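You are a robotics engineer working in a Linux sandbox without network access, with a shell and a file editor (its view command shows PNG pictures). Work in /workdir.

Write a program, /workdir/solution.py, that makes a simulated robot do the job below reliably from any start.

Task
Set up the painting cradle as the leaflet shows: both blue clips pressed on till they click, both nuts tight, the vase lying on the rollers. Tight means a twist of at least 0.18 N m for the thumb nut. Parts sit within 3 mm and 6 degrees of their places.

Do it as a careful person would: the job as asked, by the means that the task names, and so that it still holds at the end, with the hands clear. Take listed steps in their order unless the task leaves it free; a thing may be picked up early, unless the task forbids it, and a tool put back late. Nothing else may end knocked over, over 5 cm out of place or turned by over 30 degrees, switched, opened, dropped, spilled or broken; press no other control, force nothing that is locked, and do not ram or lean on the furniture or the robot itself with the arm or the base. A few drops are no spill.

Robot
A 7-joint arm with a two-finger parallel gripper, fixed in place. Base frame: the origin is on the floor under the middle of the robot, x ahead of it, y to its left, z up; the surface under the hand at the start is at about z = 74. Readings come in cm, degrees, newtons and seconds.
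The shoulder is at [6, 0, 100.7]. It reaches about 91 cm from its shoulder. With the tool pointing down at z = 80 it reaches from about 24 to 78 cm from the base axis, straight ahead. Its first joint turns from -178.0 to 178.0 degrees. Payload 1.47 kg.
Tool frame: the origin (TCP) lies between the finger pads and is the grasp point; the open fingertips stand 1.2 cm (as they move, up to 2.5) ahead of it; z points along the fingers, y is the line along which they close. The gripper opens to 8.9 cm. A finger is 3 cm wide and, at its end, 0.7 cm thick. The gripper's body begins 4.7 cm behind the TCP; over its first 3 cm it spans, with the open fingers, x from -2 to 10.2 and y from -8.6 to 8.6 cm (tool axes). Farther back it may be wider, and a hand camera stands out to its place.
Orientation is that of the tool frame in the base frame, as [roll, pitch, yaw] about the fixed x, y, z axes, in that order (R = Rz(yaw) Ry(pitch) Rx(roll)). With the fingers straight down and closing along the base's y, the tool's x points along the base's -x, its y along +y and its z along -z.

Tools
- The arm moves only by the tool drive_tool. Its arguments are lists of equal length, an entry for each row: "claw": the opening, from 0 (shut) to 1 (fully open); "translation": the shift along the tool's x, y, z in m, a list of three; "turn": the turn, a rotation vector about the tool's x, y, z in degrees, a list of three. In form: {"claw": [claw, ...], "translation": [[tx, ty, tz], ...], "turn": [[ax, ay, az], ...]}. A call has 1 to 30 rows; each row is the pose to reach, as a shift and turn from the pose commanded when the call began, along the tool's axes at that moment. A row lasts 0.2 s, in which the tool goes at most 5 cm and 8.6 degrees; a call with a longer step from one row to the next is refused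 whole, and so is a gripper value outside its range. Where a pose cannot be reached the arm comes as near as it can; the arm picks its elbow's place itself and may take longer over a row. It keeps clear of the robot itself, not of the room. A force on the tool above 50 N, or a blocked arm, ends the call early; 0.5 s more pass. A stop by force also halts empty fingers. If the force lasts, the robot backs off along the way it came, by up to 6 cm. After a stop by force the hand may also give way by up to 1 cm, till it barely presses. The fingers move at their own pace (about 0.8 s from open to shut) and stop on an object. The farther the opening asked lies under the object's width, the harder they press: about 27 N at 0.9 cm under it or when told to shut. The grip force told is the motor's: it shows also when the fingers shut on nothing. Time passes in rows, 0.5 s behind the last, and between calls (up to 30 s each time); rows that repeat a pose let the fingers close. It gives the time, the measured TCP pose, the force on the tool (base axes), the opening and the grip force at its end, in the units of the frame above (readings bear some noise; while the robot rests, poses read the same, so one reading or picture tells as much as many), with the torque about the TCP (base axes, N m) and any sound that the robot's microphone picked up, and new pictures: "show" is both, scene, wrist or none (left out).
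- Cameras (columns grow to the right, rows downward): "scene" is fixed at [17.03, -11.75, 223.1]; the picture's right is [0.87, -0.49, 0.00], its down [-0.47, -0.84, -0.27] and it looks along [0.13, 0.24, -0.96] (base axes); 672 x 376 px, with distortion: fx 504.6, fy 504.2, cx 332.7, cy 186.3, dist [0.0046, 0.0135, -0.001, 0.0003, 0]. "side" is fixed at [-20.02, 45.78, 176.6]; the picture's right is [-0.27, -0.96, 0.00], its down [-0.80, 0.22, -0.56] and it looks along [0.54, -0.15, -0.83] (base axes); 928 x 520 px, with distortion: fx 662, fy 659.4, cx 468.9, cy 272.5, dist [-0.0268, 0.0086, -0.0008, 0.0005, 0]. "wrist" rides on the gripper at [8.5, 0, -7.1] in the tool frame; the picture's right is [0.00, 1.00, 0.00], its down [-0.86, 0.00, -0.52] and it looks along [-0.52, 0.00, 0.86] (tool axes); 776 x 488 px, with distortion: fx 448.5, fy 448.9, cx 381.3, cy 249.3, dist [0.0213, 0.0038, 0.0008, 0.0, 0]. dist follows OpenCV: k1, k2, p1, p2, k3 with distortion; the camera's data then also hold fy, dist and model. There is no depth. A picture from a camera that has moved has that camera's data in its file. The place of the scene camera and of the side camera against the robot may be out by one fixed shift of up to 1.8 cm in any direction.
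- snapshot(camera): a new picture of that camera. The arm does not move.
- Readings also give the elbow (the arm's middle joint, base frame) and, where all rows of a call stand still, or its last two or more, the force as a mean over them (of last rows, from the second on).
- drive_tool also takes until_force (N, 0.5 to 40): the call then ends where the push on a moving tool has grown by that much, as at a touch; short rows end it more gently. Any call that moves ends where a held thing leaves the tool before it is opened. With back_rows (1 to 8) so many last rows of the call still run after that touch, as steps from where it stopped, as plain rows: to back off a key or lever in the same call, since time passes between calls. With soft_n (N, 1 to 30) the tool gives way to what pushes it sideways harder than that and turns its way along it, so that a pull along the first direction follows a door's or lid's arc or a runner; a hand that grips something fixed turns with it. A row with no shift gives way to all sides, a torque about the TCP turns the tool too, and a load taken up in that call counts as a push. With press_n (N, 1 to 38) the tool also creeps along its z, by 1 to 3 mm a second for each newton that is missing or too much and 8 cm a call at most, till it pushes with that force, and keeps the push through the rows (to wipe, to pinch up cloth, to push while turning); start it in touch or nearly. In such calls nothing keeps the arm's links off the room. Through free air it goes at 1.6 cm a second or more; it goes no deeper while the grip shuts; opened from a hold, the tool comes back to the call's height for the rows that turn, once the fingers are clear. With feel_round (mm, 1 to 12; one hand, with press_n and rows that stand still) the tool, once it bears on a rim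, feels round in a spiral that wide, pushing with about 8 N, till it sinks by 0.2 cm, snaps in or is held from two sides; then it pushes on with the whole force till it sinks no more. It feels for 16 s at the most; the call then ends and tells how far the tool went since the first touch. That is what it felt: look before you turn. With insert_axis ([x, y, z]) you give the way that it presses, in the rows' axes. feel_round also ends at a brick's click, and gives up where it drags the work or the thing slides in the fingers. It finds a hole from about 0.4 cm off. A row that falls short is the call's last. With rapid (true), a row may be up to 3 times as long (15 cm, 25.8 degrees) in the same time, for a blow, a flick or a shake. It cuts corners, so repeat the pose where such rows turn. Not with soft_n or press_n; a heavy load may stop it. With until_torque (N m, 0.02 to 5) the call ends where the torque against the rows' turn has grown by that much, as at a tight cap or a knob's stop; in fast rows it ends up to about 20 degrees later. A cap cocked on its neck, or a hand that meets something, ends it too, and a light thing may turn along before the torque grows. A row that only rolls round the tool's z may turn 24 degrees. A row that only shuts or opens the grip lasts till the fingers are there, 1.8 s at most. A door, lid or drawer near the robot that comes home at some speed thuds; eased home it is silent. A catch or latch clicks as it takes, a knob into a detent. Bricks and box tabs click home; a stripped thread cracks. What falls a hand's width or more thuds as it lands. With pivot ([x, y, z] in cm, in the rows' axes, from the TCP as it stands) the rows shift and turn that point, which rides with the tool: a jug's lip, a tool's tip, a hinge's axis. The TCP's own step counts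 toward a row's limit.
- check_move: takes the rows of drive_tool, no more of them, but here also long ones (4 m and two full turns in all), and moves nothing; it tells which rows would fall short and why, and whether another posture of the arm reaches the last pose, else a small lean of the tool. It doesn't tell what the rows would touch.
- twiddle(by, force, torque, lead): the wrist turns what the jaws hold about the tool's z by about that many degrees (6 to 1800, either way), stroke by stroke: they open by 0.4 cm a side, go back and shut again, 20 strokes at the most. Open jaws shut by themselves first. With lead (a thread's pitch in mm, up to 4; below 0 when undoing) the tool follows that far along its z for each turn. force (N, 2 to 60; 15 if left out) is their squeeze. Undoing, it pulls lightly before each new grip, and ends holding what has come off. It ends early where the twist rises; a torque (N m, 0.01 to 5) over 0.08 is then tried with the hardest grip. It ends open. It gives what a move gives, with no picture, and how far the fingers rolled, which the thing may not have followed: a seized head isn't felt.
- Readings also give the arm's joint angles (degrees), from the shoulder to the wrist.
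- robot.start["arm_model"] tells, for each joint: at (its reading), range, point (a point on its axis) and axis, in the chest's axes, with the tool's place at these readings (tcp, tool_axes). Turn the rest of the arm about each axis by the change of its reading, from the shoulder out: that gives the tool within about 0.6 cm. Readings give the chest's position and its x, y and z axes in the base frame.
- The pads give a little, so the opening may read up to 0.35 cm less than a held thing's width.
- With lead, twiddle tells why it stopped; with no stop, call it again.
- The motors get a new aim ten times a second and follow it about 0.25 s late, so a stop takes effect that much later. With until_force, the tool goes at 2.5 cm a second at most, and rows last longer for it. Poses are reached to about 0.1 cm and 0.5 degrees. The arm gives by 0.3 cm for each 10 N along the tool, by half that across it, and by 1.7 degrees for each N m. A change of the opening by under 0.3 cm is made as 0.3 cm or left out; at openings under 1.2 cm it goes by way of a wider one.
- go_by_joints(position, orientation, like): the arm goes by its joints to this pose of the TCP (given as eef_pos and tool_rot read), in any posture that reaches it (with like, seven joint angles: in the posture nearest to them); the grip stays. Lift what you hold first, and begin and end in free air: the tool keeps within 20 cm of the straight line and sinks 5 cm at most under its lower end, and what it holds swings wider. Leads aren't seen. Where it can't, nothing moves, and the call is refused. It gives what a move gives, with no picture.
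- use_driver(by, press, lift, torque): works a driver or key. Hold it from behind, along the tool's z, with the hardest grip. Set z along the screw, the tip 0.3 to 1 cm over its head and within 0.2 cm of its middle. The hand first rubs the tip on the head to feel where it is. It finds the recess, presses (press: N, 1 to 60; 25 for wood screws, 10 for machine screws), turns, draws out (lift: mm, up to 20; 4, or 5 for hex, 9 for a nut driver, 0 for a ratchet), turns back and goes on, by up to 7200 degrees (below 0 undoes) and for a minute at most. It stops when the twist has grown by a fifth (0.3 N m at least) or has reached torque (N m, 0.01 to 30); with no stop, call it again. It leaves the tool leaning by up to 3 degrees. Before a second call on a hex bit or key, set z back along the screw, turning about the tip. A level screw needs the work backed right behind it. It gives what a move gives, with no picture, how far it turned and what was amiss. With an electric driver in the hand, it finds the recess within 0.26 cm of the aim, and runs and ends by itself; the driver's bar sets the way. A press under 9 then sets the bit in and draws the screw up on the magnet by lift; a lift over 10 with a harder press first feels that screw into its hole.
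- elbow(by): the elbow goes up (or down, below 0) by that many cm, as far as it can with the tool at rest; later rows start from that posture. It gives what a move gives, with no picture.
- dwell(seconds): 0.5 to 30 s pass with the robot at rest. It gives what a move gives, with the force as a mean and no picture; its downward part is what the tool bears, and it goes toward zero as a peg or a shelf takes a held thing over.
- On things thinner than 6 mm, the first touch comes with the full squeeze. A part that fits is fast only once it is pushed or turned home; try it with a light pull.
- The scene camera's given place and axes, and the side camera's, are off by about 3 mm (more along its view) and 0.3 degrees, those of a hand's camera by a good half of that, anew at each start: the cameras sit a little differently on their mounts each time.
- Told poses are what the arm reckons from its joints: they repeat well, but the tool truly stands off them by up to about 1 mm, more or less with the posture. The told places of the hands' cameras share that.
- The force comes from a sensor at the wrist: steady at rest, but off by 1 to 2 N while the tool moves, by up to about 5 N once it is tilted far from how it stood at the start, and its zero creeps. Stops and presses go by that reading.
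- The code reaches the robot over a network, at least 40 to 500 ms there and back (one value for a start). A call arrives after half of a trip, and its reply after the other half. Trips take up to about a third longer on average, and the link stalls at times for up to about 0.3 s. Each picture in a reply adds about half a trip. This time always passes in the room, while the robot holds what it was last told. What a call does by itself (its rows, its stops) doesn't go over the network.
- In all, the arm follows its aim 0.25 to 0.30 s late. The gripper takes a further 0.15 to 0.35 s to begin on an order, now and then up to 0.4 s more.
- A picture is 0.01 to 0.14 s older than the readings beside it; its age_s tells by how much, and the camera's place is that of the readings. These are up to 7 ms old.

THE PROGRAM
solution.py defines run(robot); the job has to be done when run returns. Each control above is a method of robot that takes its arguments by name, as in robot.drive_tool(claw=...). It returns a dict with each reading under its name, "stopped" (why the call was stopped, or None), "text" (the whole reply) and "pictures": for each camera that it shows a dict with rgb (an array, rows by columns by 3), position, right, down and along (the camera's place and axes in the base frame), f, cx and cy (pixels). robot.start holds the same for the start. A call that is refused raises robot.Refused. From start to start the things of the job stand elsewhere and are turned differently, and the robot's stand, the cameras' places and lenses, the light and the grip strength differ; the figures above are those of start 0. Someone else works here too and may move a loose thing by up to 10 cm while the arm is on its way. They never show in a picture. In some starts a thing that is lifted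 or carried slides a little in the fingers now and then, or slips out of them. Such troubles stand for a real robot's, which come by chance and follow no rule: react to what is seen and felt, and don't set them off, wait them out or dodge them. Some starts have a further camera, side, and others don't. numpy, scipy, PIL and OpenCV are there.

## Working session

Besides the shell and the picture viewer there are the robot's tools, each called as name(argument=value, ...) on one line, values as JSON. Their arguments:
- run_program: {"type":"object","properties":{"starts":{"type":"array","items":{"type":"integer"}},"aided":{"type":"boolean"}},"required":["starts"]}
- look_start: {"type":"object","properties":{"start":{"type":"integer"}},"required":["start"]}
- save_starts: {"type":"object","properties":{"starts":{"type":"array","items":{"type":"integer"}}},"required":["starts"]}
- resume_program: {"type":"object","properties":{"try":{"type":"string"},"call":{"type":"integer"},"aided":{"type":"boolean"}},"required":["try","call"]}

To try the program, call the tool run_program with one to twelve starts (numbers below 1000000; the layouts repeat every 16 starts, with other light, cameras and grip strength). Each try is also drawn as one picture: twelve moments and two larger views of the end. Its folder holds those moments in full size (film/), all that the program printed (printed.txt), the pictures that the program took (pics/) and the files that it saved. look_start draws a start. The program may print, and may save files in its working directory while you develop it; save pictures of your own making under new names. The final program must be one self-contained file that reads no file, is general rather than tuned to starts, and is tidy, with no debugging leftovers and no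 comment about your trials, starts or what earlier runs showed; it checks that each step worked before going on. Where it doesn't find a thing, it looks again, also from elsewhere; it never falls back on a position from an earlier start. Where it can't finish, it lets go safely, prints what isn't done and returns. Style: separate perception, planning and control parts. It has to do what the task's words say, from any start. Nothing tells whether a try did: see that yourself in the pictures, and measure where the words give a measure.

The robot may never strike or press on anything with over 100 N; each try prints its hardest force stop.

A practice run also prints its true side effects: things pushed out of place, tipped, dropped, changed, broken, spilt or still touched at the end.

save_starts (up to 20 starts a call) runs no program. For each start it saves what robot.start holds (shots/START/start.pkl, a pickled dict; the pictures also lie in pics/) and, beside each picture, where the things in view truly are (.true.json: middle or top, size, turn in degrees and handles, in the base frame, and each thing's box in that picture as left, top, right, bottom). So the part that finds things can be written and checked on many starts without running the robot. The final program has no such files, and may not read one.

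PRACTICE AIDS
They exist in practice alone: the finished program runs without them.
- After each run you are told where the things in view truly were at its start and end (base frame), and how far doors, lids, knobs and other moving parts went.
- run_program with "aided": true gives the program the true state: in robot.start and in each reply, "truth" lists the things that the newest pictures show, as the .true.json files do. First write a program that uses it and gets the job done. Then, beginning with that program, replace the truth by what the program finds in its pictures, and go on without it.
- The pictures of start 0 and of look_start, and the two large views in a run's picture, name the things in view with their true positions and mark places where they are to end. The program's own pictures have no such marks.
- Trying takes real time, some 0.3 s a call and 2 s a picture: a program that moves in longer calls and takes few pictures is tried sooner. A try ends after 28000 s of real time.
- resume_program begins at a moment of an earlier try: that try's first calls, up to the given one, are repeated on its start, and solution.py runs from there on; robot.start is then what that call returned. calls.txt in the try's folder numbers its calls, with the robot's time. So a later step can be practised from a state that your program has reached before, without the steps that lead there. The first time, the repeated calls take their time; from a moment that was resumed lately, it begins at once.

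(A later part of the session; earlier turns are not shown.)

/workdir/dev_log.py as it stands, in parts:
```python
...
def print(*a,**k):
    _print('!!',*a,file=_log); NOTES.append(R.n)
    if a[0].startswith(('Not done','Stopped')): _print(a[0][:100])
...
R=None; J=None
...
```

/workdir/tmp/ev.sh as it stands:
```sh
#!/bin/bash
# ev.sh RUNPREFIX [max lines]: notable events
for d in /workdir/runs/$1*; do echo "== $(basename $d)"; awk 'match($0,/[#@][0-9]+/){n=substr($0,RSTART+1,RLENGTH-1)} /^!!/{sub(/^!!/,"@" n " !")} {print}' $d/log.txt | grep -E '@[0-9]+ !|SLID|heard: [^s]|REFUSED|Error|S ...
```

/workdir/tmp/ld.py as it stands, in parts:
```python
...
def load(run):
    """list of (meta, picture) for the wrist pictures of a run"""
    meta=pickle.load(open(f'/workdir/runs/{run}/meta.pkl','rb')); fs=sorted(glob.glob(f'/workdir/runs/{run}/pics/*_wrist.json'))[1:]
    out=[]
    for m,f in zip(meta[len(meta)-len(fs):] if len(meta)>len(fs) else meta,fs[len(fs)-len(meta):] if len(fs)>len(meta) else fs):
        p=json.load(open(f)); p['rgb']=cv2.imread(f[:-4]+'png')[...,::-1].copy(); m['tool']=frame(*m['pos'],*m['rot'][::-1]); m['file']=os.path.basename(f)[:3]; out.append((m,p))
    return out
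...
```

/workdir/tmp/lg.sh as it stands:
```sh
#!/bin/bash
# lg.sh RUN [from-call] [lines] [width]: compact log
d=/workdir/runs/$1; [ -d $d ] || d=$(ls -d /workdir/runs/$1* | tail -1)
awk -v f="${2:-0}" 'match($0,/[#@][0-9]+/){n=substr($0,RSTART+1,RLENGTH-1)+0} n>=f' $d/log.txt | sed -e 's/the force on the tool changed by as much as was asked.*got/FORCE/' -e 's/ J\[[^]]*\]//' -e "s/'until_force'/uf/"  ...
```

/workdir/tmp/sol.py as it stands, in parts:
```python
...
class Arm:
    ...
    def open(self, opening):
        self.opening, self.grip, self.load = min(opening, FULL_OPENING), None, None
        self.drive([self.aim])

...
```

run_program(starts=[48,49,50,54,55,56], aided=true)

```text
start 48: the program ran to its end; ended at 1005 s after 341 calls; force stops 0; side effects: none; picture: runs/030_start48/film.png
truly, at the start (base frame, cm): cradle base middle [42.4, 31.1, 79.0], turned -45.0 degrees; drip pan middle [60.0, 10.8, 74.9], turned 131.0 degrees; slotted cheek middle [29.7, 65.9, 78.0], turned -44.0 degrees; rubber roller middle [19.2, 49.1, 76.2], turned -48.0 degrees; rest pillar middle [66.1, -5.8, 76.9], turned -177.0 degrees; slotted cheek middle [34.0, 61.7, 78.0], turned -44.0 degrees; rubber roller middle [23.3, 52.8, 76.2], turned -48.0 degrees; rest pillar middle [39.4, 12.1, 76.9], turned 1.0 degrees; hand rest middle [29.1, 25.0, 74.6], turned -55.0 degrees; brush cup middle [60.4, -3.4, 76.4], turned -157.0 degrees; half painted vase middle [74.7, 21.6, 80.0], turned 177.0 degrees; keeper clip middle [21.4, 75.4, 74.9], turned -9.0 degrees; thumb nut middle [43.3, 8.7, 74.9], turned 105.0 degrees; keeper clip middle [15.7, 40.6, 74.9], turned -167.0 degrees; thumb nut middle [48.7, 6.1, 74.9], turned -146.0 degrees
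truly, at the end (base frame, cm): cradle base middle [42.4, 31.1, 79.0], turned -45.0 degrees; drip pan middle [44.0, 32.7, 75.9], turned 135.0 degrees; slotted cheek middle [49.3, 27.4, 78.2], turned -45.0 degrees; rubber roller middle [42.4, 31.0, 79.6], turned 135.0 degrees; rest pillar middle [45.7, 19.0, 78.9], turned 154.0 degrees; slotted cheek middle [38.6, 38.0, 78.2], turned -45.0 degrees; rubber roller middle [45.6, 34.2, 79.6], turned 135.0 degrees; rest pillar middle [30.2, 34.5, 78.9], turned 105.0 degrees; hand rest middle [38.0, 26.8, 82.4], turned -45.0 degrees; brush cup middle [53.8, 25.4, 77.4], turned -175.0 degrees; half painted vase middle [43.8, 32.8, 82.7], turned 45.0 degrees; keeper clip middle [49.3, 27.4, 80.7], turned -44.0 degrees; thumb nut middle [45.8, 19.0, 83.9], turned 21.0 degrees; keeper clip middle [38.6, 38.0, 80.7], turned 135.0 degrees; thumb nut middle [30.3, 34.5, 83.9], turned -41.0 degrees; leaflet middle [58.0, 47.6, 87.3], turned -47.0 degrees
notes [341]

start 49: the program ran to its end; ended at 1280 s after 401 calls; force stops 0; side effects: none; picture: runs/030_start49/film.png
truly, at the start (base frame, cm): cradle base middle [42.4, 31.1, 79.0], turned -45.0 degrees; drip pan middle [66.2, 18.4, 74.9], turned -33.0 degrees; slotted cheek middle [25.1, 67.7, 78.0], turned -41.0 degrees; rubber roller middle [21.3, 47.5, 76.2], turned -45.0 degrees; rest pillar middle [79.6, 19.0, 76.9], turned -146.0 degrees; slotted cheek middle [29.6, 63.7, 78.0], turned -41.0 degrees; rubber roller middle [16.0, 42.3, 75.4], turned 127.0 degrees; rest pillar middle [62.0, 13.0, 76.9], turned -24.0 degrees; hand rest middle [23.9, 24.3, 74.6], turned 137.0 degrees; brush cup middle [71.2, 3.6, 76.4], turned -16.0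 degrees; half painted vase middle [71.4, -8.8, 80.0], turned 127.0 degrees; keeper clip middle [16.5, 77.9, 74.9], turned 18.0 degrees; thumb nut middle [42.2, 11.1, 74.9], turned -176.0 degrees; keeper clip middle [2.7, 50.8, 74.9], turned -104.0 degrees; thumb nut middle [78.7, 5.3, 74.9], turned 80.0 degrees
truly, at the end (base frame, cm): cradle base middle [42.4, 31.1, 79.0], turned -45.0 degrees; drip pan middle [44.1, 32.7, 75.9], turned -45.0 degrees; slotted cheek middle [49.3, 27.4, 78.2], turned -45.0 degrees; rubber roller middle [45.6, 34.2, 79.6], turned 135.0 degrees; rest pillar middle [45.8, 18.9, 78.9], turned -60.0 degrees; slotted cheek middle [38.7, 38.0, 78.2], turned -45.0 degrees; rubber roller middle [42.5, 31.0, 79.6], turned -45.0 degrees; rest pillar middle [30.3, 34.5, 78.9], turned 82.0 degrees; hand rest middle [37.9, 26.6, 82.4], turned -45.0 degrees; brush cup middle [53.8, 25.5, 77.4], turned -39.0 degrees; half painted vase middle [44.1, 32.7, 82.7], turned 45.0 degrees; keeper clip middle [49.3, 27.4, 80.7], turned 135.0 degrees; thumb nut middle [30.3, 34.5, 83.9], turned -79.0 degrees; keeper clip middle [38.7, 38.0, 80.7], turned 135.0 degrees; thumb nut middle [45.8, 19.0, 83.9], turned 5.0 degrees; leaflet middle [60.0, 48.7, 87.3], turned -45.0 degrees
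notes [164, 171, 220, 274, 349, 401]

start 50: the program ran to its end; ended at 1799 s after 579 calls; force stops 0; side effects: none; picture: runs/030_start50/film.png
truly, at the start (base frame, cm): cradle base middle [47.0, 22.0, 79.0], turned -90.0 degrees; drip pan middle [45.4, -27.3, 74.9], turned 86.0 degrees; slotted cheek middle [59.5, 56.2, 78.0], turned -78.0 degrees; rubber roller middle [30.9, 42.1, 75.4], turned -67.0 degrees; rest pillar middle [37.1, -2.7, 76.9], turned -25.0 degrees; slotted cheek middle [60.7, 50.4, 78.0], turned -78.0 degrees; rubber roller middle [46.9, 50.3, 76.2], turned -76.0 degrees; rest pillar middle [47.6, 0.1, 76.9], turned -100.0 degrees; hand rest middle [30.4, 16.5, 74.6], turned -81.0 degrees; brush cup middle [77.2, -7.6, 76.4], turned -166.0 degrees; half painted vase middle [53.5, -5.3, 80.0], turned -86.0 degrees; keeper clip middle [50.0, 64.0, 74.9], turned 95.0 degrees; thumb nut middle [51.6, -13.5, 74.9], turned -114.0 degrees; keeper clip middle [54.4, 70.9, 74.9], turned 133.0 degrees; thumb nut middle [43.6, -7.7, 74.9], turned -162.0 degrees
truly, at the end (base frame, cm): cradle base middle [47.0, 22.0, 79.0], turned -90.0 degrees; drip pan middle [49.1, 21.9, 75.9], turned 90.0 degrees; slotted cheek middle [49.2, 14.5, 78.2], turned 90.0 degrees; rubber roller middle [47.0, 22.0, 79.6], turned 90.0 degrees; rest pillar middle [40.8, 11.1, 78.9], turned -96.0 degrees; slotted cheek middle [49.2, 29.5, 78.2], turned -90.0 degrees; rubber roller middle [51.3, 22.0, 79.6], turned -90.0 degrees; rest pillar middle [40.9, 33.1, 78.9], turned -24.0 degrees; hand rest middle [40.9, 22.0, 82.4], turned -90.0 degrees; brush cup middle [77.2, -7.6, 76.4], turned -166.0 degrees; half painted vase middle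 [53.5, -5.3, 80.0], turned -86.0 degrees; keeper clip middle [49.2, 29.5, 80.7], turned -90.0 degrees; thumb nut middle [40.8, 33.0, 83.9], turned -12.0 degrees; keeper clip middle [49.2, 14.5, 80.7], turned 90.0 degrees; thumb nut middle [40.8, 11.0, 83.9], turned -131.0 degrees; leaflet middle [70.3, 21.0, 87.3], turned -89.0 degrees
Stopped: the brush cup could not be fitted
Not done: brush cup, vase
notes [51, 282, 301, 318, 336, 369, 457, 460, 480, 497, 525, 528, 531, 534, 537, 540, 543, 546, 549, 552]

start 54: the program ran to its end; ended at 1981 s after 708 calls; force stops 0; side effects: none; picture: runs/030_start54/film.png
truly, at the start (base frame, cm): cradle base middle [37.7, 40.8, 79.0], turned 127.0 degrees; drip pan middle [62.9, 7.3, 74.9], turned 130.0 degrees; slotted cheek middle [21.7, 74.1, 78.0], turned -21.0 degrees; rubber roller middle [2.5, 55.6, 75.4], turned 159.0 degrees; rest pillar middle [69.6, 32.9, 76.9], turned -98.0 degrees; slotted cheek middle [27.3, 71.9, 78.0], turned -21.0 degrees; rubber roller middle [18.9, 59.9, 76.2], turned -46.0 degrees; rest pillar middle [54.4, 17.6, 76.9], turned -133.0 degrees; hand rest middle [18.4, 35.4, 74.6], turned -64.0 degrees; brush cup middle [32.1, 21.2, 76.4], turned 134.0 degrees; half painted vase middle [47.8, 13.9, 80.0], turned 77.0 degrees; keeper clip middle [6.8, 80.1, 74.9], turned -135.0 degrees; thumb nut middle [53.1, 25.7, 74.9], turned 49.0 degrees; keeper clip middle [5.6, 67.8, 74.9], turned -19.0 degrees; thumb nut middle [60.2, 22.9, 74.9], turned -146.0 degrees; leaflet middle [52.9, 55.8, 87.3], turned -45.0 degrees
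truly, at the end (base frame, cm): cradle base middle [37.7, 40.8, 79.0], turned 127.0 degrees; drip pan middle [35.8, 39.4, 75.9], turned -53.0 degrees; slotted cheek middle [40.4, 33.4, 78.2], turned -53.0 degrees; rubber roller middle [38.7, 41.7, 78.4], turned 137.0 degrees; rest pillar middle [35.9, 53.4, 78.9], turned -95.0 degrees; slotted cheek middle [31.4, 45.5, 78.2], turned -52.0 degrees; rubber roller middle [34.1, 38.2, 79.6], turned -53.0 degrees; rest pillar middle [49.2, 35.7, 78.9], turned -116.0 degrees; hand rest middle [42.6, 44.5, 82.4], turned -53.0 degrees; brush cup middle [27.2, 48.0, 77.4], turned -148.0 degrees; half painted vase middle [36.8, 40.2, 81.5], turned 68.0 degrees; keeper clip middle [31.4, 45.5, 80.7], turned -52.0 degrees; thumb nut middle [36.0, 53.3, 83.9], turned 46.0 degrees; keeper clip middle [40.4, 33.4, 80.7], turned -53.0 degrees; thumb nut middle [49.3, 35.8, 83.9], turned -175.0 degrees; leaflet middle [52.9, 55.8, 87.3], turned -45.0 degrees
Stopped: the vase is nowhere to be seen
Not done: vase
notes [85, 467, 523, 707, 708]

start 55: the program ran to its end; ended at 1375 s after 601 calls; force stops 0; side effects: none; picture: runs/030_start55/film.png
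truly, at the start (base frame, cm): cradle base middle [47.0, 2.0, 79.0], turned -90.0 degrees; drip pan middle [35.7, -23.9, 74.9], turned -8.0 degrees; slotted cheek middle [61.0, 35.0, 78.0], turned -90.0 degrees; rubber roller middle [50.6, 50.0, 75.4], turned -20.0 degrees; rest pillar middle [27.6, -7.9, 76.9], turned 134.0 degrees; slotted cheek middle [61.0, 29.0, 78.0], turned -90.0 degrees; rubber roller middle [48.0, 30.9, 76.2], turned -109.0 degrees; rest pillar middle [56.0, -37.6, 76.9], turned -28.0 degrees; hand rest middle [32.8, 3.8, 74.6], turned -89.0 degrees; brush cup middle [73.7, -28.5, 76.4], turned 8.0 degrees; half painted vase middle [51.9, -22.3, 80.0], turned -5.0 degrees; keeper clip middle [30.8, 22.4, 74.9], turned 14.0 degrees; thumb nut middle [46.4, -34.7, 74.9], turned 12.0 degrees; keeper clip middle [63.0, 44.5, 74.9], turned -10.0 degrees; thumb nut middle [32.7, -37.1, 74.9], turned -161.0 degrees; roller holder middle [45.3, 31.8, 74.7], turned -109.0 degrees
truly, at the end (base frame, cm): cradle base middle [47.0, 2.0, 79.0], turned -90.0 degrees; drip pan middle [49.3, 2.0, 75.9], turned 90.0 degrees; slotted cheek middle [49.3, 9.5, 78.2], turned -90.0 degrees; rubber roller middle [47.0, 2.0, 79.6], turned 90.0 degrees; rest pillar middle [27.6, -7.9, 76.9], turned 134.0 degrees; slotted cheek middle [49.2, -5.6, 78.2], turned -90.0 degrees; rubber roller middle [51.4, 1.9, 79.6], turned -90.0 degrees; rest pillar middle [40.8, 12.9, 78.9], turned 87.0 degrees; hand rest middle [32.8, 3.8, 74.6], turned -89.0 degrees; brush cup middle [73.7, -28.5, 76.4], turned 8.0 degrees; half painted vase middle [51.9, -22.3, 80.0], turned -5.0 degrees; keeper clip middle [49.3, 9.5, 80.7], turned -90.0 degrees; thumb nut middle [46.4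, -34.7, 74.9], turned 12.0 degrees; keeper clip middle [49.2, -5.6, 80.7], turned -90.0 degrees; thumb nut middle [32.7, -37.1, 74.9], turned -161.0 degrees; roller holder middle [45.4, 31.8, 74.7], turned -109.0 degrees
Stopped: the rest pillar could not be fitted
Not done: rest pillar, hand rest, thumb nut, thumb nut, brush cup, vase
notes [193, 212, 250, 332, 351, 361, 368, 375, 388, 396, 415, 422, 425, 430, 433, 436, 439, 442, 445, 448]

start 56: the program ran to its end; ended at 999 s after 321 calls; force stops 0; side effects: none; picture: runs/030_start56/film.png
truly, at the start (base frame, cm): cradle base middle [38.9, 34.6, 79.0], turned -45.0 degrees; drip pan middle [57.3, 20.4, 74.9], turned -56.0 degrees; slotted cheek middle [25.5, 67.1, 78.0], turned -44.0 degrees; rubber roller middle [-1.9, 64.6, 75.4], turned -131.0 degrees; rest pillar middle [28.4, 18.8, 76.9], turned -140.0 degrees; slotted cheek middle [29.8, 62.9, 78.0], turned -44.0 degrees; rubber roller middle [11.5, 41.0, 75.4], turned 146.0 degrees; rest pillar middle [52.9, 37.1, 76.9], turned -92.0 degrees; hand rest middle [29.8, 25.0, 74.6], turned -41.0 degrees; brush cup middle [73.6, 8.8, 76.4], turned -173.0 degrees; half painted vase middle [72.9, 24.4, 80.0], turned 174.0 degrees; keeper clip middle [13.4, 71.0, 74.9], turned -53.0 degrees; thumb nut middle [46.3, 9.4, 74.9], turned 149.0 degrees; keeper clip middle [24.0, 78.2, 74.9], turned 19.0 degrees; thumb nut middle [48.0, 15.8, 74.9], turned -174.0 degrees; roller holder middle [19.8, 53.0, 74.7], turned -45.0 degrees
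truly, at the end (base frame, cm): cradle base middle [38.9, 34.6, 79.0], turned -45.0 degrees; drip pan middle [40.4, 36.1, 75.9], turned 135.0 degrees; slotted cheek middle [45.8, 30.9, 78.2], turned -44.0 degrees; rubber roller middle [38.9, 34.6, 79.6], turned -45.0 degrees; rest pillar middle [42.3, 22.5, 78.9], turned 137.0 degrees; slotted cheek middle [35.1, 41.5, 78.2], turned -45.0 degrees; rubber roller middle [42.0, 37.7, 79.6], turned 135.0 degrees; rest pillar middle [26.7, 38.0, 78.9], turned 33.0 degrees; hand rest middle [34.5, 30.2, 82.4], turned 135.0 degrees; brush cup middle [50.3, 29.0, 77.4], turned 151.0 degrees; half painted vase middle [40.4, 36.3, 82.8], turned 45.0 degrees; keeper clip middle [35.1, 41.5, 80.7], turned -45.0 degrees; thumb nut middle [26.7, 38.0, 83.9], turned -111.0 degrees; keeper clip middle [45.8, 30.9, 80.7], turned -45.0 degrees; thumb nut middle [42.3, 22.5, 83.9], turned 108.0 degrees; leaflet middle [56.5, 52.2, 87.3], turned -45.0 degrees
notes [96, 321]
```

```bash
cd /workdir; tmp/ev.sh 030 14
```

```text
== 030_start48
@326 INHAND vase off[0.1 0.05 0.31] tilt90 SLID
== 030_start49
@66 INHAND cheek off[-0.17 -0.17 0.12] tilt0 SLID|@164 ! clip does not show where it was|@170 ! a view is left out: no place to look from|@174 7s FOUND clip [10.21 76.13 74.96] mytilt0 s0.82 err[0.11 0.13 0.06] 0.1 tilt0|@220 ! pillar: the part has left the fingers|@233 5s FOUND pillar [75.82 13.86 75.17] mytilt90 s0.58 err[ 0.12 -0.14 0.07] -0.0 tilt90|@245 INHAND pillar off[-0.09 0.28 -0.12] tilt180 SLID|@274 ! hand rest: the part has left the fingers|@286 20s FOUND hand rest [38.08 26.64 82.55] mytilt0 s0.86 err[0.18 0.04 0.15] -0.4 tilt0|@297 4s FOUND nut [42.34 11.09 75.02] mytilt0 s0.85 confirmed err[ 0.14 -0.01 0.12] -0.0 tilt0|@349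 ! cup does not show where it was|@360 6s FOUND cup [71.32 3.58 76.52] mytilt0 s0.80 confirmed err[ 0.12 -0.02 0.12] -0.0 tilt0
== 030_start50
@51 ! pan: the part has left the fingers|@64 18s FOUND pan [41.56 -4.74 75.89] mytilt158 s0.92 err[-0.04 0.16 0.09] -0.1 tilt20|@75 4s FOUND nut [43.62 -7.6 75. ] mytilt0 s0.88 confirmed err[0.02 0.1 0.1 ] 0.0 tilt0|@75 plan_step took 78s|@93 20s FOUND pan [ 36.06 -12.23 75.02] mytilt0 s0.90 err[0.06 0.07 0.12] -0.4 tilt0|@119 INHAND cheek off[-0.18 -0.06 0.21] tilt1 SLID|@134 INHAND cheek off[-0.11 0.03 0.27] tilt0 SLID|@282 ! hand rest: the part has left the fingers|@295 20s FOUND hand rest [34.73 21.03 74.73] mytilt0 s0.82 err[0.03 0.03 0.13] 0.2 tilt0|@301 ! hand rest: the fingers were held up on the way to the hand rest|@312 20s FOUND hand rest [34.73 21.02 74.73] mytilt0 s0.85 confirmed err[0.03 0.02 0.13] 0.2 tilt0|@318 ! hand rest: the fingers were held up on the way to the hand rest|@329 21s FOUND hand rest [34.72 21.04 74.73] mytilt0 s0.84 confirmed err[0.02 0.04 0.13] 0.2 tilt0|@336 ! hand rest: the fingers were held up on the way to the hand rest
== 030_start54
@85 ! cheek: the part has left the fingers|@97 15s FOUND cheek [26.98 68.23 79.16] mytilt0 s0.68 err[-0.12 0.03 -0.04] 0.1 tilt0|@247 INHAND roller off[-0.15 -0. 0.32] tilt9 SLID|@450 insert SHORT [ 0.29 -0. 0.95] False|@467 ! clip does not show where it was|@480 8s FOUND clip [-2.39 76.2 75.06] mytilt0 s0.90 err[-0.09 0.1 0.16] 0.1 tilt0|@523 ! pillar does not show where it was|@534 6s FOUND pillar [69.55 32.94 77.02] mytilt0 s0.85 confirmed err[-0.05 0.04 0.12] 0.0 tilt0|@559 INHAND hand off[-0.18 -0.07 0.52] tilt4 SLID|@609 INHAND cup off[-0.18 0.09 0.16] tilt1 SLID|@648 10s None|@678 10s None|@707 11s None|@707 ! Stopped: the vase is nowhere to be seen
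== 030_start55
@193 ! pillar: the hand does not get at the pillar|@205 4s None|@211 ! a view is left out: no place to look from|@215 4s None|@226 4s None|@249 ! a view is left out: no place to look from|@255 2s None|@277 6s None|@297 5s None|@332 ! a view is left out: the arm did not get there (out of reach)|@332 4s None|@347 5s None|@350 ! a view is left out: no place to look from|@355 2s None
== 030_start56
@96 ! roller: the part has left the fingers|@109 6s FOUND roller [-1.89 64.56 75.41] mytilt6 s0.93 err[ 0.11 -0.04 0.01] -0.1 tilt9|@256 INHAND nut off[ 0. -0.04 0.34] tilt0 SLID
```

```bash
cd /workdir; tmp/lg.sh 030_start50 290 3000 170 | grep -v '^  #' | grep -v 'review\|look_for\|> search' | head -64 | cut -c1-140
```

```text
    @295 find_fallen 20s FOUND hand rest [34.73 21.03 74.73] mytilt0 s0.82  err[0.03 0.03 0.13] 0.2 tilt0
> take @295 hand rest cost1.4 lean0/0 open5.4/4.2
    @297 sight hand rest s0.93 n278 d[ 0.03 -0.03  0.    0.   -0.   -0.26] err[0.06 0.   0.13] -0.0 tilt0
! take @301 Trouble: the fingers were held up on the way to the hand rest
!! hand rest: the fingers were held up on the way to the hand rest
    @312 find_fallen 20s FOUND hand rest [34.73 21.02 74.73] mytilt0 s0.85 confirmed err[0.03 0.02 0.13] 0.2 tilt0
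> take @312 hand rest cost1.4 lean0/0 open5.4/4.2
    @314 sight hand rest s0.94 n280 d[ 0.01 -0.04  0.    0.   -0.   -0.26] err[ 0.04 -0.01  0.13] -0.0 tilt0
! take @318 Trouble: the fingers were held up on the way to the hand rest
!! hand rest: the fingers were held up on the way to the hand rest
    @329 find_fallen 21s FOUND hand rest [34.72 21.04 74.73] mytilt0 s0.84 confirmed err[0.02 0.04 0.13] 0.2 tilt0
> take @329 hand rest cost1.9 lean0/0 open4.2/4.2
    @332 sight hand rest s0.83 n281 d[-0.03  0.04 -0.   -0.   -0.    0.16] err[-0.01  0.07  0.13] 0.4 tilt0
! take @336 Trouble: the fingers were held up on the way to the hand rest
!! hand rest: the fingers were held up on the way to the hand rest
    @346 find_fallen 21s FOUND hand rest [34.72 21.06 74.73] mytilt0 s0.87 confirmed err[0.02 0.06 0.13] 0.3 tilt0
> take @346 hand rest cost1.9 lean20/20 open5.4/4.2
    @348 sight hand rest s0.77 n230 d[-0.02  0.03  0.    0.    0.   -0.16] err[0.   0.09 0.13] 0.1 tilt0
> put @352 hand rest cost1.9 lean20/20 open5.4/4.2
    @354 INHAND hand rest off[-0.1   0.03  0.21] tilt0 
    @354 sight_base cradle base s0.86 n49 d[-0.02  0.   -0.   -0.   -0.   -0.05] err[0.03 0.04 0.15] -0.3 tilt0
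    @356 insert SHORT [0.   0.02 0.03] True
    @359 check hand rest s0.93 n219 d[ 0.07 -0.    0.   -0.   -0.   -0.16] err[0.02 0.06 0.1 ] -0.4 tilt0
> take @359 thumb nut cost1.4 lean0/0 open5.1/3.9
    @362 sight thumb nut s0.90 n53 d[ 0.01  0.06 -0.    0.    0.    0.  ] err[0.07 0.07 0.1 ] -0.0 tilt0
    @365 sight thumb nut s0.57 n80 d[-0.05 -0.04 -0.   -0.   -0.   -0.  ] err[0.02 0.02 0.1 ] -0.0 tilt0
    @367 take thumb nut s0.53 n49 d[-0.04 -0.01 -0.   -0.   -0.   -0.  ] err[0.01 0.01 0.1 ] -0.0 tilt0
> put @368 thumb nut cost1.4 lean0/0 open5.1/3.9
! put @369 Slipped: the part has left the fingers
!! thumb nut: the part has left the fingers
    @374 NEWPLACE thumb nut [35.9, 8.2, 74.9] yaw-115.0 tilt180
    @382 find_fallen 5s FOUND thumb nut [35.94  8.25 74.99] mytilt178 s0.91  err[0.04 0.05 0.09] 0.0 tilt180
> take @382 thumb nut cost1.4 lean0/0 open5.1/3.9
    @385 sight thumb nut s0.83 n54 d[ 0.04  0.03 -0.    0.    0.    0.  ] err[ 0.14 -0.02  0.1 ] 0.0 tilt0
    @388 sight thumb nut s0.65 n81 d[ 0.01 -0.02  0.    0.    0.    0.  ] err[ 0.16 -0.04  0.1 ] 0.0 tilt0
    @390 take thumb nut s0.53 n49 d[ 0.01  0.06 -0.    0.    0.    0.  ] err[ 0.1  -0.01  0.1 ] 0.0 tilt0
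> put @391 thumb nut cost1.4 lean0/0 open5.1/3.9
    @394 INHAND thumb nut off[-0.18  0.14  0.06] tilt0 
    @394 sight_base cradle base s0.98 n236 d[-0.08 -0.05 -0.   -0.    0.    0.02] err[-0.03 -0.01  0.15] -0.2 tilt0
    @397 insert SHORT [-0.15  0.03  0.46] True
> tighten @397
    @400 tighten RESULT True
    @402 plan_step took 25s
> shove @402 
    @411 NEWPLACE thumb nut [36.1, -1.8, 74.9] yaw-104.0 tilt180
    @419 find_fallen 4s FOUND thumb nut [36.19 -1.7  74.99] mytilt178 s0.91 confirmed err[0.09 0.1  0.09] 0.0 tilt180
    @419 plan_step took 12s
> take @419 thumb nut cost3.8 lean42/49 open5.1/3.9
    @422 sight thumb nut s0.52 n55 d[ 0.51  0.21 -0.   -0.   -0.    0.  ] err[0.6  0.31 0.09] -0.0 tilt180
> set_down @426 thumb nut cost3.8 lean42/49 open5.1/3.9
    @434 NEWPLACE thumb nut [36.9, -10.9, 75.3] yaw30.0 tilt90
    @442 find_fallen 4s FOUND thumb nut [ 36.93 -10.76  75.42] mytilt90 s0.84  err[0.03 0.14 0.12] -0.0 tilt90
> take @442 thumb nut cost6.7 lean43/50 open5.1/3.9
    @444 sight thumb nut s0.95 n55 d[-0.05 -0.02 -0.    0.    0.   -0.22] err[-0.02  0.12  0.12] -0.0 tilt90
> set_down @448 thumb nut cost6.7 lean43/50 open5.1/3.9
!! a view is left out: the arm did not get there (out of reach)
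!! a view is left out: the arm did not get there (out of reach)
    @462 NEWPLACE thumb nut [41.7, -18.5, 74.9] yaw-92.0 tilt0
    @467 find_fallen 3s FOUND thumb nut [ 41.87 -18.51  74.9 ] mytilt0 s0.85  err[ 0.17 -0.01  0.  ] -0.0 tilt0
> take @467 thumb nut cost1.5 lean0/0 open5.1/3.9
    @471 sight thumb nut s0.95 n53 d[-0.05  0.02 -0.   -0.    0.    0.  ] err[0.12 0.01 0.  ] 0.0 tilt0
    @474 sight thumb nut s0.59 n80 d[-0.09  0.04  0.   -0.    0.    0.  ] err[0.03 0.05 0.  ] 0.0 tilt0
    @476 take thumb nut s0.70 n48 d[-0.12  0.04 -0.    0.    0.   -0.  ] err[-0.01  0.02  0.  ] 0.0 tilt0
> put @477 thumb nut cost1.5 lean0/0 open5.1/3.9
```

```bash
cd /workdir; tmp/lg.sh 030_start54 236 3000 170 | grep -v '^  #' | grep -v 'review\|look_for\|> search' | head -40 | cut -c1-140;  tmp/lg.sh 030_start54 445 14 190
```

```text
> inspect @236  
    @236 inspect cradle base s0.87 n1910 d[ 0.01  0.   -0.    0.    0.    0.02] err[-0.11  0.08  0.17] 0.1 tilt0
    @236 fit_in_place rubber roller s0.85 n611 d[-0.25  0.27 -0.    0.    0.    0.  ] err[-0.16  0.15  0.12] 0.1 tilt9
    @236 fit_in_place rubber roller s0.94 n610 d[ -0.23   0.23  -0.1  -10.14  13.16   0.08] err[-0.14  0.1   0.03] 0.2 tilt9
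> take @236 rubber roller cost0.4 lean0/0 open5.4/4.2
    @238 sight rubber roller s0.93 n197 d[ 0.03 -0.03 -0.    0.    0.    0.11] err[-0.13  0.12  0.12] 0.2 tilt9
    @241 sight rubber roller s0.86 n204 d[-0.01  0.02 -0.    0.    0.    0.02] err[-0.17  0.17  0.12] 0.1 tilt9
> put @243 rubber roller cost0.4 lean0/0 open5.4/4.2
    @247 INHAND rubber roller off[-0.15 -0.    0.32] tilt9 SLID
    @247 sight_base cradle base s0.82 n284 d[ 0.04 -0.06 -0.   -0.   -0.   -0.26] err[-0.08  0.02  0.17] -0.2 tilt0
    @250 insert SHORT [0.06 0.02 0.3 ] True
> inspect @263  
    @263 inspect cradle base s0.88 n1944 d[-0.02 -0.   -0.    0.    0.   -0.02] err[-0.13  0.08  0.17] 0.0 tilt0
    @263 fit_in_place rubber roller s0.84 n609 d[-0.18  0.32 -0.    0.    0.    0.  ] err[-0.11  0.2   0.12] -1.0 tilt9
    @263 fit_in_place rubber roller s0.92 n609 d[-0.16  0.31 -0.03  5.05 -6.55  0.5 ] err[-0.1   0.18  0.09] -0.5 tilt9
> take @263 rubber roller cost0.4 lean0/0 open5.4/4.2
    @265 sight rubber roller s0.90 n199 d[ 0.07 -0.04 -0.    0.    0.    0.52] err[-0.04  0.15  0.12] -0.5 tilt9
    @268 sight rubber roller s0.90 n209 d[ 0.03  0.   -0.   -0.   -0.    0.48] err[-0.08  0.2   0.12] -0.5 tilt9
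> put @270 rubber roller cost0.4 lean0/0 open5.4/4.2
    @273 INHAND rubber roller off[-0.11 -0.    0.09] tilt8 
    @273 sight_base cradle base s0.90 n281 d[ 0.06 -0.02 -0.   -0.   -0.   -0.18] err[-0.07  0.05  0.17] -0.1 tilt0
    @275 insert SHORT [ 0.04  0.   -0.03] True
> inspect @287  
    @287 inspect cradle base s0.88 n1907 d[ 0.01 -0.   -0.    0.    0.    0.01] err[-0.12  0.07  0.17] 0.0 tilt0
    @287 fit_in_place rubber roller s0.90 n608 d[-0.23  0.3  -0.    0.    0.    0.  ] err[-0.16  0.17  0.12] 0.0 tilt9
    @287 fit_in_place rubber roller s0.91 n607 d[ -0.24   0.28  -0.05 -26.22  34.74   0.19] err[-0.16  0.15  0.07] 0.2 tilt9
> take @287 rubber roller cost0.4 lean0/0 open5.4/4.2
    @289 sight rubber roller s0.95 n195 d[ 0.02 -0.02 -0.    0.    0.    0.17] err[-0.13  0.15  0.12] 0.2 tilt9
    @292 sight rubber roller s0.94 n205 d[ 0.01  0.02 -0.   -0.   -0.    0.12] err[-0.15  0.2   0.12] 0.2 tilt9
> put @294 rubber roller cost0.4 lean0/0 open5.4/4.2
    @298 INHAND rubber roller off[-0.14  0.    0.13] tilt9 
    @298 sight_base cradle base s0.87 n286 d[ 0.03 -0.02 -0.   -0.   -0.   -0.22] err[-0.09  0.05  0.17] -0.2 tilt0
    @300 insert SHORT [0.   0.03 0.01] True
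> inspect @312  
    @312 inspect cradle base s0.87 n1945 d[ 0.   -0.02 -0.    0.    0.   -0.01] err[-0.12  0.05  0.17] 0.0 tilt0
    @312 fit_in_place rubber roller s0.91 n611 d[-0.27  0.33 -0.    0.    0.   -0.  ] err[-0.19  0.19  0.12] 0.0 tilt9
    @312 fit_in_place rubber roller s0.91 n609 d[-0.26  0.32 -0.03 -3.83  5.26 -0.18] err[-0.18  0.18  0.09] -0.2 tilt9
> take @312 rubber roller cost0.4 lean0/0 open5.4/4.2
    @314 sight rubber roller s0.94 n195 d[ 0.04 -0.01 -0.    0.    0.   -0.17] err[-0.15  0.18  0.12] -0.1 tilt9
    @317 sight rubber roller s0.86 n200 d[ 0.04  0.02 -0.    0.   -0.   -0.28] err[-0.15  0.21  0.12] -0.2 tilt9
  #445 d20  t1009 p[14.99,38.99,82.14] r[-179.9,-5.2,53.5] F[-0.2,0.7,1.0] w1.96 g18.2 
  #446 d20  t1014 p[40.33,33.45,87.29] r[180.0,-5.0,37.0] F[-0.4,0.9,0.8] w1.91 g18.8 
    @447 INHAND keeper clip off[-0.1   0.03  0.09] tilt0 
    @447 sight_base cradle base s0.52 n204 d[ 0.08  0.04 -0.   -0.   -0.    0.16] err[-0.05  0.09  0.17] 0.2 tilt0
  #448 d2  t1015 p[40.32,33.45,87.29] r[180.0,-5.0,37.0] F[-0.4,0.8,0.9] w1.91 g18.1 
  #449 d15 {uf: 8} t1018 p[40.39,33.49,85.13] r[180.0,-5.0,37.0] F[-0.4,0.6,1.2] w1.91 g17.8 stopped in row 9: FORCE
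  #450 d3 {'press_n': 9,'feel_round': 3,'insert_axis': [-0.09,-0.0,1.0]} t1025 p[40.7,33.51,84.46] r[179.5,-4.8,36.5] F[-0.5,0.7,1.3] w1.91 g18.2 the tool went since the first touch: [0.33,0
    @450 insert SHORT [ 0.29 -0.    0.95] False
  #451 d4  t1026 p[40.49,33.52,87.19] r[-179.9,-4.8,36.9] F[-0.1,1.0,0.3] w1.91 g18.1 
  #452 d2  t1027 p[40.49,33.53,87.19] r[-179.9,-4.8,36.9] F[-0.3,0.7,0.7] w1.91 g18.6 
  #453 d15 {uf: 8} t1030 p[40.53,33.6,84.5] r[180.0,-4.9,37.4] F[-0.8,0.3,1.9] w1.91 g18.7 stopped in row 12: FORCE
  #454 d3 {'press_n': 9,'feel_round': 3,'insert_axis': [-0.09,-0.0,1.0]} t1046 p[40.53,33.52,83.57] r[-179.7,-5.3,37.0] F[-0.8,0.5,2.3] w1.96 g16.7 the tool went since the first touch: [-0.0
    @454 insert SHORT [ 0.02 -0.04  0.06] True
  #455 d1  t1048 p[40.53,33.52,83.58] r[-179.7,-5.3,37.0] F[-0.4,0.6,1.3] w1.96 g28.4 
```

```bash
cd /workdir/tmp; export OMP_NUM_THREADS=1 OPENBLAS_NUM_THREADS=1; cat > hist.py <<'E'
"""hist.py RUN name [from]: truth over time in the base's frame"""
import sys,pickle,numpy as np
meta=pickle.load(open(f'/workdir/runs/{sys.argv[1]}/meta.pkl','rb')); seen=[]; out=[]
b=[t for m in meta for t in m['truth'] or [] if 'base' in t['name']][0]; a=np.radians(b['yaw']); R=np.array([[np.cos(a),np.sin(a)],[-np.sin(a),np.cos(a)]])
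for m in meta:
    for t in m['truth'] or []:
        if any(k in t['name'] for k in sys.argv[2].split(',')):
            p=np.r_[R@(np.array(t['centre'][:2])-b['centre'][:2]),t['centre'][2]]
            if not any(n==t['name'] and np.linalg.norm(p-q)<.09 for n,q in seen[-4:]):
                seen.append((t['name'],p))
                if m['n']>=int((sys.argv+[0])[3]) and abs(p[0])<20 and abs(p[1])<14: out.append(f"@{m['n']} {t['name'].split()[-1]} {p[0]:.2f},{p[1]:.2f},{p[2]:.1f} y{(t['yaw']-b['yaw']+90)%180-90:.0f} t{t['tilt']}")
print(' | '.join(out))
E
python hist.py 030_start54 roller; ./lg.sh 030_start54 238 14 150;  ./lg.sh 030_start54 312 3000 170 | grep -v '^  #' | grep 'fit_in_place\|> take\|SHORT' | head -36 | cut -c1-100 | sed 's/rubber //; s/  */ /g'
```

```text
@125 roller 0.20,0.10,83.8 y0 t0 | @131 roller 0.14,0.02,79.6 y0 t8 | @149 roller 0.28,0.04,83.7 y0 t8 | @155 roller 0.28,0.04,79.6 y0 t9 | @204 roller 0.36,-0.02,79.6 y0 t9 | @247 roller 0.28,0.04,83.5 y0 t9 | @273 roller 0.28,0.04,83.7 y0 t8 | @279 roller 0.28,0.04,79.6 y0 t9 | @347 roller 0.20,0.10,83.7 y0 t9 | @377 roller 0.36,-0.02,79.6 y0 t9 | @396 roller 0.20,0.10,83.8 y0 t15 | @403 roller 0.12,-1.34,79.1 y10 t11 | @421 roller 0.03,4.36,83.8 y1 t1 | @428 roller 0.26,-1.32,79.0 y10 t10 | @428 roller 0.09,4.44,79.6 y0 t2 | @462 roller 0.26,-1.32,78.4 y10 t13 | @503 roller 0.26,-1.32,78.5 y10 t14 | @549 roller 0.03,4.36,79.6 y0 t9 | @583 roller 0.12,-1.34,78.4 y10 t13 | @583 roller 0.09,4.44,79.6 y0 t9
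    @238 sight rubber roller s0.93 n197 d[ 0.03 -0.03 -0.    0.    0.    0.11] err[-0.13  0.12  0.12] 0.2 tilt9
  #239 d2  t535 p[37.37,41.18,86.72] r[-179.7,-0.2,127.1] F[-0.2,0.3,0.7] w5.41 g0.0 
  #240 d21 {uf: 8} t540 p[37.35,41.19,80.71] r[-179.9,0.0,127.1] F[-0.2,0.4,0.7] w5.41 g0.1 
    @241 sight rubber roller s0.86 n204 d[-0.01  0.02 -0.    0.    0.    0.02] err[-0.17  0.17  0.12] 0.1 tilt9
  #242 d1  t542 p[37.35,41.18,80.7] r[-179.9,0.0,127.1] F[-0.2,0.1,0.5] w2.76 g11.2 
  #243 d6 {uf: 15} t544 p[37.37,41.18,83.74] r[180.0,0.0,127.1] F[-0.2,0.5,-1.1] w2.76 g10.4 
> put @243 rubber roller cost0.4 lean0/0 open5.4/4.2
  #244 d18  t549 p[37.49,40.99,80.2] r[180.0,-0.2,31.5] F[-0.3,0.5,-1.1] w2.71 g10.9 
  #245 d17  t553 p[37.58,40.9,84.79] r[-179.9,0.0,-53.0] F[-0.2,0.4,-0.9] w2.76 g11.2 
  #246 elbow 0 {'by': 30} t554 p[37.6,40.86,84.8] r[-179.9,0.0,-53.1] F[-0.1,0.3,-1.0] w2.76 g11.2 out of reach,approached as far as the arm can: row 
    @247 INHAND rubber roller off[-0.15 -0.    0.32] tilt9 SLID
    @247 sight_base cradle base s0.82 n284 d[ 0.04 -0.06 -0.   -0.   -0.   -0.26] err[-0.08  0.02  0.17] -0.2 tilt0
  #248 d2  t556 p[37.62,40.85,84.79] r[-179.9,0.0,-53.1] F[0.0,0.4,-1.2] w2.76 g11.0 
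  #249 d16 {uf: 8} t560 p[37.69,40.88,81.12] r[-179.8,0.4,-53.0] F[-0.6,-0.1,1.1] w2.76 g11.4 stopped in row 15: FORCE
 @312 fit_in_place roller s0.91 n611 d[-0.27 0.33 -0. 0. 0. -0. ] err[-0.19 0.1
 @312 fit_in_place roller s0.91 n609 d[-0.26 0.32 -0.03 -3.83 5.26 -0.18] err[-0.18 0.1
> take @312 roller cost0.4 lean0/0 open5.4/4.2
 @324 insert SHORT [0.04 0. 0.04] True
 @336 fit_in_place roller s0.88 n612 d[-0.19 0.23 -0. 0. 0. -0. ] err[-0.1 0.1
 @336 fit_in_place roller s0.89 n614 d[-0.18 0.22 -0.05 1.43 -1.93 -0.01] err[-0.09 0.0
> take @336 roller cost0.4 lean0/0 open5.4/4.2
 @349 insert SHORT [ 0.1 -0.03 -0. ] True
 @361 fit_in_place roller s0.89 n611 d[-0.19 0.25 -0. -0. -0. -0. ] err[-0.1 0.1
 @361 fit_in_place roller s0.91 n609 d[-0.18 0.23 -0.05 -3.05 3.87 -0.12] err[-0.1 0.1
> take @361 roller cost0.4 lean0/0 open5.4/4.2
 @373 insert SHORT [ 0.03 0.06 -0.03] True
 @385 fit_in_place roller s0.87 n610 d[-0.21 0.35 -0. -0. -0. -0. ] err[-0.12 0.1
 @385 fit_in_place roller s0.92 n605 d[ -0.2 0.33 -0.06 -14.08 18.6 -0.2 ] err[-0.1
> take @385 roller cost0.4 lean0/0 open5.4/4.2
 @399 insert SHORT [0.84 0.58 0.14] True
 @411 fit_in_place roller s0.25 n630 d[0.62 0.26 0. 0. 0. 0. ] err[-0.51 -0.57 0.6
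 @411 fit_in_place roller s0.42 n646 d[ 0.96 0.52 0.45 10.66 -21.45 6.96] err[-0.1
> take @411 roller cost2.0 lean0/0 open5.4/4.2
 @423 insert SHORT [-0.02 0.11 0.04] True
 @436 fit_in_place roller s0.90 n621 d[-0. 0.07 -0. -0. -0. -0. ] err[-0.05 0.0
 @436 fit_in_place roller s0.93 n619 d[-0.05 0.13 -0.05 5.86 -8.81 -0.03] err[-0.1 0.1
> take @436 keeper clip cost1.7 lean5/5 open4.6/3.4
 @450 insert SHORT [ 0.29 -0. 0.95] False
 @454 insert SHORT [ 0.02 -0.04 0.06] True
> take @459 keeper clip cost2.7 lean40/40 open4.6/3.4
> take @480 keeper clip cost2.8 lean25/25 open4.6/3.4
 @496 insert SHORT [0.06 0.25 0.14] True
> take @501 rest pillar cost0.2 lean0/0 open4.8/3.6
 @513 insert SHORT [ 0.07 0.04 -0.01] True
> take @516 rest pillar cost0.6 lean15/15 open4.8/3.6
> take @534 rest pillar cost0.6 lean15/15 open4.8/3.6
 @546 insert SHORT [0.04 0.04 0. ] True
> take @549 hand rest cost1.5 lean0/0 open5.4/4.2
 @561 insert SHORT [0.01 0.03 0.07] True
> take @564 thumb nut cost1.4 lean0/0 open5.1/3.9
```

```bash
cd /workdir/tmp; ./lg.sh 030_start50 298 5 200; ./lg.sh 030_start50 478 3000 170 | grep -v '^  #' | grep -v 'review\|look_for\|> search' | head -16 | cut -c1-140; ./lg.sh 030_start50 526 7 260; grep -h '#52[5-8] ' ../runs/030_start50/log.txt | grep -o 'J\[[^]]*\]'
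```

```text
  #298 d2  t748 p[34.42,25.48,82.85] r[179.9,0.2,94.1] F[-0.4,0.3,0.2] w5.36 g0.0 
  #299 d20 {uf: 8} t752 p[34.5,25.46,77.37] r[-180.0,-0.2,94.1] F[-1.6,0.3,2.4] w5.36 g0.1 stopped in row 20: FORCE
  #300 d1  t753 p[34.51,25.46,77.38] r[-180.0,-0.2,94.1] F[-1.3,0.5,1.5] w5.36 g0.0 
  #301 d6  t755 p[34.37,25.54,83.83] r[179.8,0.1,94.1] F[-0.4,0.4,0.2] w5.36 g0.0 
! take @301 Trouble: the fingers were held up on the way to the hand rest
! put @480 Trouble: the arm did not get there (out of reach)
!! thumb nut: the arm did not get there (out of reach)
> set_down @480 thumb nut cost1.5 lean0/0 open5.1/3.9
> take @485 thumb nut cost1.6 lean0/0 open5.1/3.9
    @488 NEWPLACE thumb nut [37.5, -8.5, 74.9] yaw-82.0 tilt0
    @488 sight thumb nut s0.87 n53 d[ 0.16 -0.05 -0.   -0.    0.    0.  ] err[ 0.16 -0.05  0.1 ] 0.0 tilt0
    @491 sight thumb nut s0.57 n78 d[-0.03  0.   -0.   -0.    0.   -0.  ] err[ 0.12 -0.05  0.1 ] 0.0 tilt0
    @493 take thumb nut s0.54 n48 d[-0.06 -0.   -0.   -0.   -0.    0.  ] err[ 0.08 -0.12  0.1 ] 0.0 tilt0
> put @494 thumb nut cost1.6 lean0/0 open5.1/3.9
! put @497 Trouble: the arm did not get there (out of reach)
!! thumb nut: the arm did not get there (out of reach)
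> set_down @497 thumb nut cost1.6 lean0/0 open5.1/3.9
> take @502 thumb nut cost1.6 lean0/0 open5.1/3.9
    @505 sight thumb nut s0.87 n53 d[ 0.07  0.03 -0.   -0.    0.   -0.  ] err[ 0.17 -0.07  0.1 ] 0.0 tilt0
    @508 sight thumb nut s0.59 n78 d[-0.09 -0.01 -0.   -0.    0.    0.  ] err[ 0.08 -0.08  0.1 ] 0.0 tilt0
    @510 take thumb nut s0.58 n50 d[-0.08  0.04 -0.   -0.    0.   -0.  ] err[ 0.08 -0.04  0.1 ] 0.0 tilt0
  #526 d25  t1722 p[65.05,-8.38,89.8] r[-179.9,-20.1,53.8] F[-0.4,0.5,0.2] w6.24 g0.0 out of reach,approached as far as the arm can: row 20 (row 20: the arm is stretched; short by 0.9 cm and 0.0 degrees)
  #527 d4  t1723 p[65.19,-8.26,89.71] r[179.9,-20.2,53.8] F[-0.3,0.2,0.1] w6.24 g0.1 out of reach,approached as far as the arm can: row 1 (row 1: joint 6 at its end (1 is at the shoulder); short by 2.8 cm and 0.0 degrees)
  #528 d2  t1724 p[63.03,-7.44,90.6] r[-178.1,-19.2,48.7] F[-0.6,0.6,-0.5] w6.24 g0.2 
! take @528 Trouble: the arm did not get there (out of reach)
!! brush cup: the arm did not get there (out of reach)
> take @528 brush cup cost1.8 lean30/30 open6.2/5.0
  #529 d19  t1727 p[64.95,-7.96,90.59] r[-167.5,-17.0,18.4] F[-0.3,0.3,0.0] w6.24 g0.1 out of reach,approached as far as the arm can: row 8 (row 8: joint 6 at its end (1 is at the shoulder); short by 0.4 cm and 4.0 degrees)
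J[39,61,-83,86,-111,-86,162]
J[-6,71,-56,29,-109,-89,97]
J[-8,73,-56,23,-108,-90,99]
J[2,59,-49,53,-120,-82,93]
```

```bash
cd /workdir/tmp; ./lg.sh 030_start55 0 3000 170 | grep -v '^  #' | grep -i 'pillar' | grep -v 'review' | head -24 | cut -c1-140;  ./lg.sh 030_start55 410 3000 200 | head -14
```

```text
    @41 find rest pillar [([56.1, -37.7, 77.0], 0.92), ([81.2, -6.6, 77.0], 0.38)]
> take @177 rest pillar cost0.3 lean0/0 open4.8/3.6
    @179 sight rest pillar s0.93 n57 d[-0.01  0.05 -0.   -0.   -0.   -0.  ] err[ 0.07 -0.05  0.09] -0.0 tilt0
    @182 sight rest pillar s0.84 n83 d[ 0.03  0.03 -0.   -0.   -0.   -0.  ] err[ 0.11 -0.02  0.09] -0.0 tilt0
    @184 take rest pillar s0.80 n64 d[ 0.04  0.02  0.    0.    0.   -0.  ] err[ 0.03 -0.01  0.09] -0.0 tilt0
> put @185 rest pillar cost0.3 lean0/0 open4.8/3.6
    @188 INHAND rest pillar off[-0.07 -0.03  0.11] tilt0 
    @193 check rest pillar s0.98 n47 d[ 0.07  0.03  0.   -0.    0.   -0.  ] err[0.08 0.02 0.09] 0.0 tilt0
!! rest pillar: the hand does not get at the rest pillar
> search @193 rest pillar rest pillar
> look_for @193 rest pillar [81.2 -6.6 77. ] rest pillar
> look_for @205 rest pillar [ 81.3 -33.   75.6]
> look_for @215 rest pillar [79.5 10.2 75.6]
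> look_for @247 rest pillar [81.9 59.7 75.6]
> look_for @255 rest pillar [ 27.  -56.7  75.6]
> look_for @277 rest pillar [27.  59.7 75.6]
    @297 find rest pillar [([27.1, -4.4, 77.0], 0.39)]
> look_for @319 rest pillar [27.  59.7 75.6]
> look_for @332 rest pillar [27.  49.5 75.6]
> look_for @347 rest pillar [81.9 59.7 75.6]
    @355 find rest pillar [([54.4, 60.1, 77.0], 0.5)]
> take @355 rest pillar cost2.6 lean35/35 open4.8/3.6
    @359 sight rest pillar s0.28 n41 d[-0.07  0.74  0.    0.    0.   -0.  ] err[13.54 47.97 -1.91] 0.0 tilt0
! take @361 Trouble: the rest pillar does not show where it was
  #410 d22  t1058 p[54.93,-14.96,96.78] r[179.6,-51.1,-17.1] F[1.2,0.7,1.6] w8.88 g0.1 
  #412 d12  t1061 p[56.48,-33.77,96.75] r[-179.7,-51.1,-33.9] F[1.8,1.0,1.1] w8.88 g0.1 
  #413 d16  t1064 p[53.33,-31.63,100.34] r[179.9,-23.5,-33.8] F[0.8,0.8,0.3] w8.88 g0.0 out of reach,approached as far as the arm can: row 8 (row 8: joint 1 at its end (1 is at the shoulder); short by
  #414 d4  t1065 p[53.26,-31.46,100.57] r[179.9,-23.1,-33.8] F[0.6,0.5,0.2] w8.88 g0.0 out of reach,approached as far as the arm can: row 1 (row 1: joint 1 at its end (1 is at the shoulder); short by 
  #415 d3  t1066 p[54.94,-32.77,98.63] r[-179.9,-43.6,-33.6] F[1.2,0.9,1.0] w8.88 g0.1 
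!! a view is left out: the arm did not get there (out of reach)
  #416 d19  t1068 p[50.9,-34.16,98.75] r[179.9,-24.5,-37.0] F[0.8,0.9,0.3] w8.88 g0.2 out of reach,approached as far as the arm can: row 7 (row 7: joint 1 at its end (1 is at the shoulder); short by 0
  #417 d4  t1070 p[40.58,-36.27,99.24] r[-179.9,-35.9,-46.4] F[1.4,1.2,0.2] w8.88 g0.0 
  #418 elbow 0 {'by': 30} t1071 p[40.59,-36.29,99.23] r[-180.0,-36.1,-46.2] F[1.1,1.1,0.1] w8.88 g0.0 out of reach,approached as far as the arm can: row 1
> look_for @419 rest pillar [27.  59.7 75.6]
  #420 d22  t1078 p[60.39,2.37,95.27] r[-158.2,-8.2,-46.9] F[0.3,0.2,1.3] w8.88 g0.1 out of reach,approached as far as the arm can: row 20 (row 20: joint 7 at its end (1 is at the shoulder); short by 
  #421 d3  t1079 p[60.35,2.86,95.12] r[-158.1,-8.2,-46.5] F[0.3,-0.2,1.4] w8.88 g0.0 out of reach,approached as far as the arm can: row 1 (row 1: joint 7 at its end (1 is at the shoulder); short by 2.
  #422 d5  t1081 p[59.16,-6.51,96.03] r[-158.8,-14.4,-48.6] F[0.4,0.3,1.4] w8.88 g0.2 
!! a view is left out: the arm did not get there (out of reach)
```

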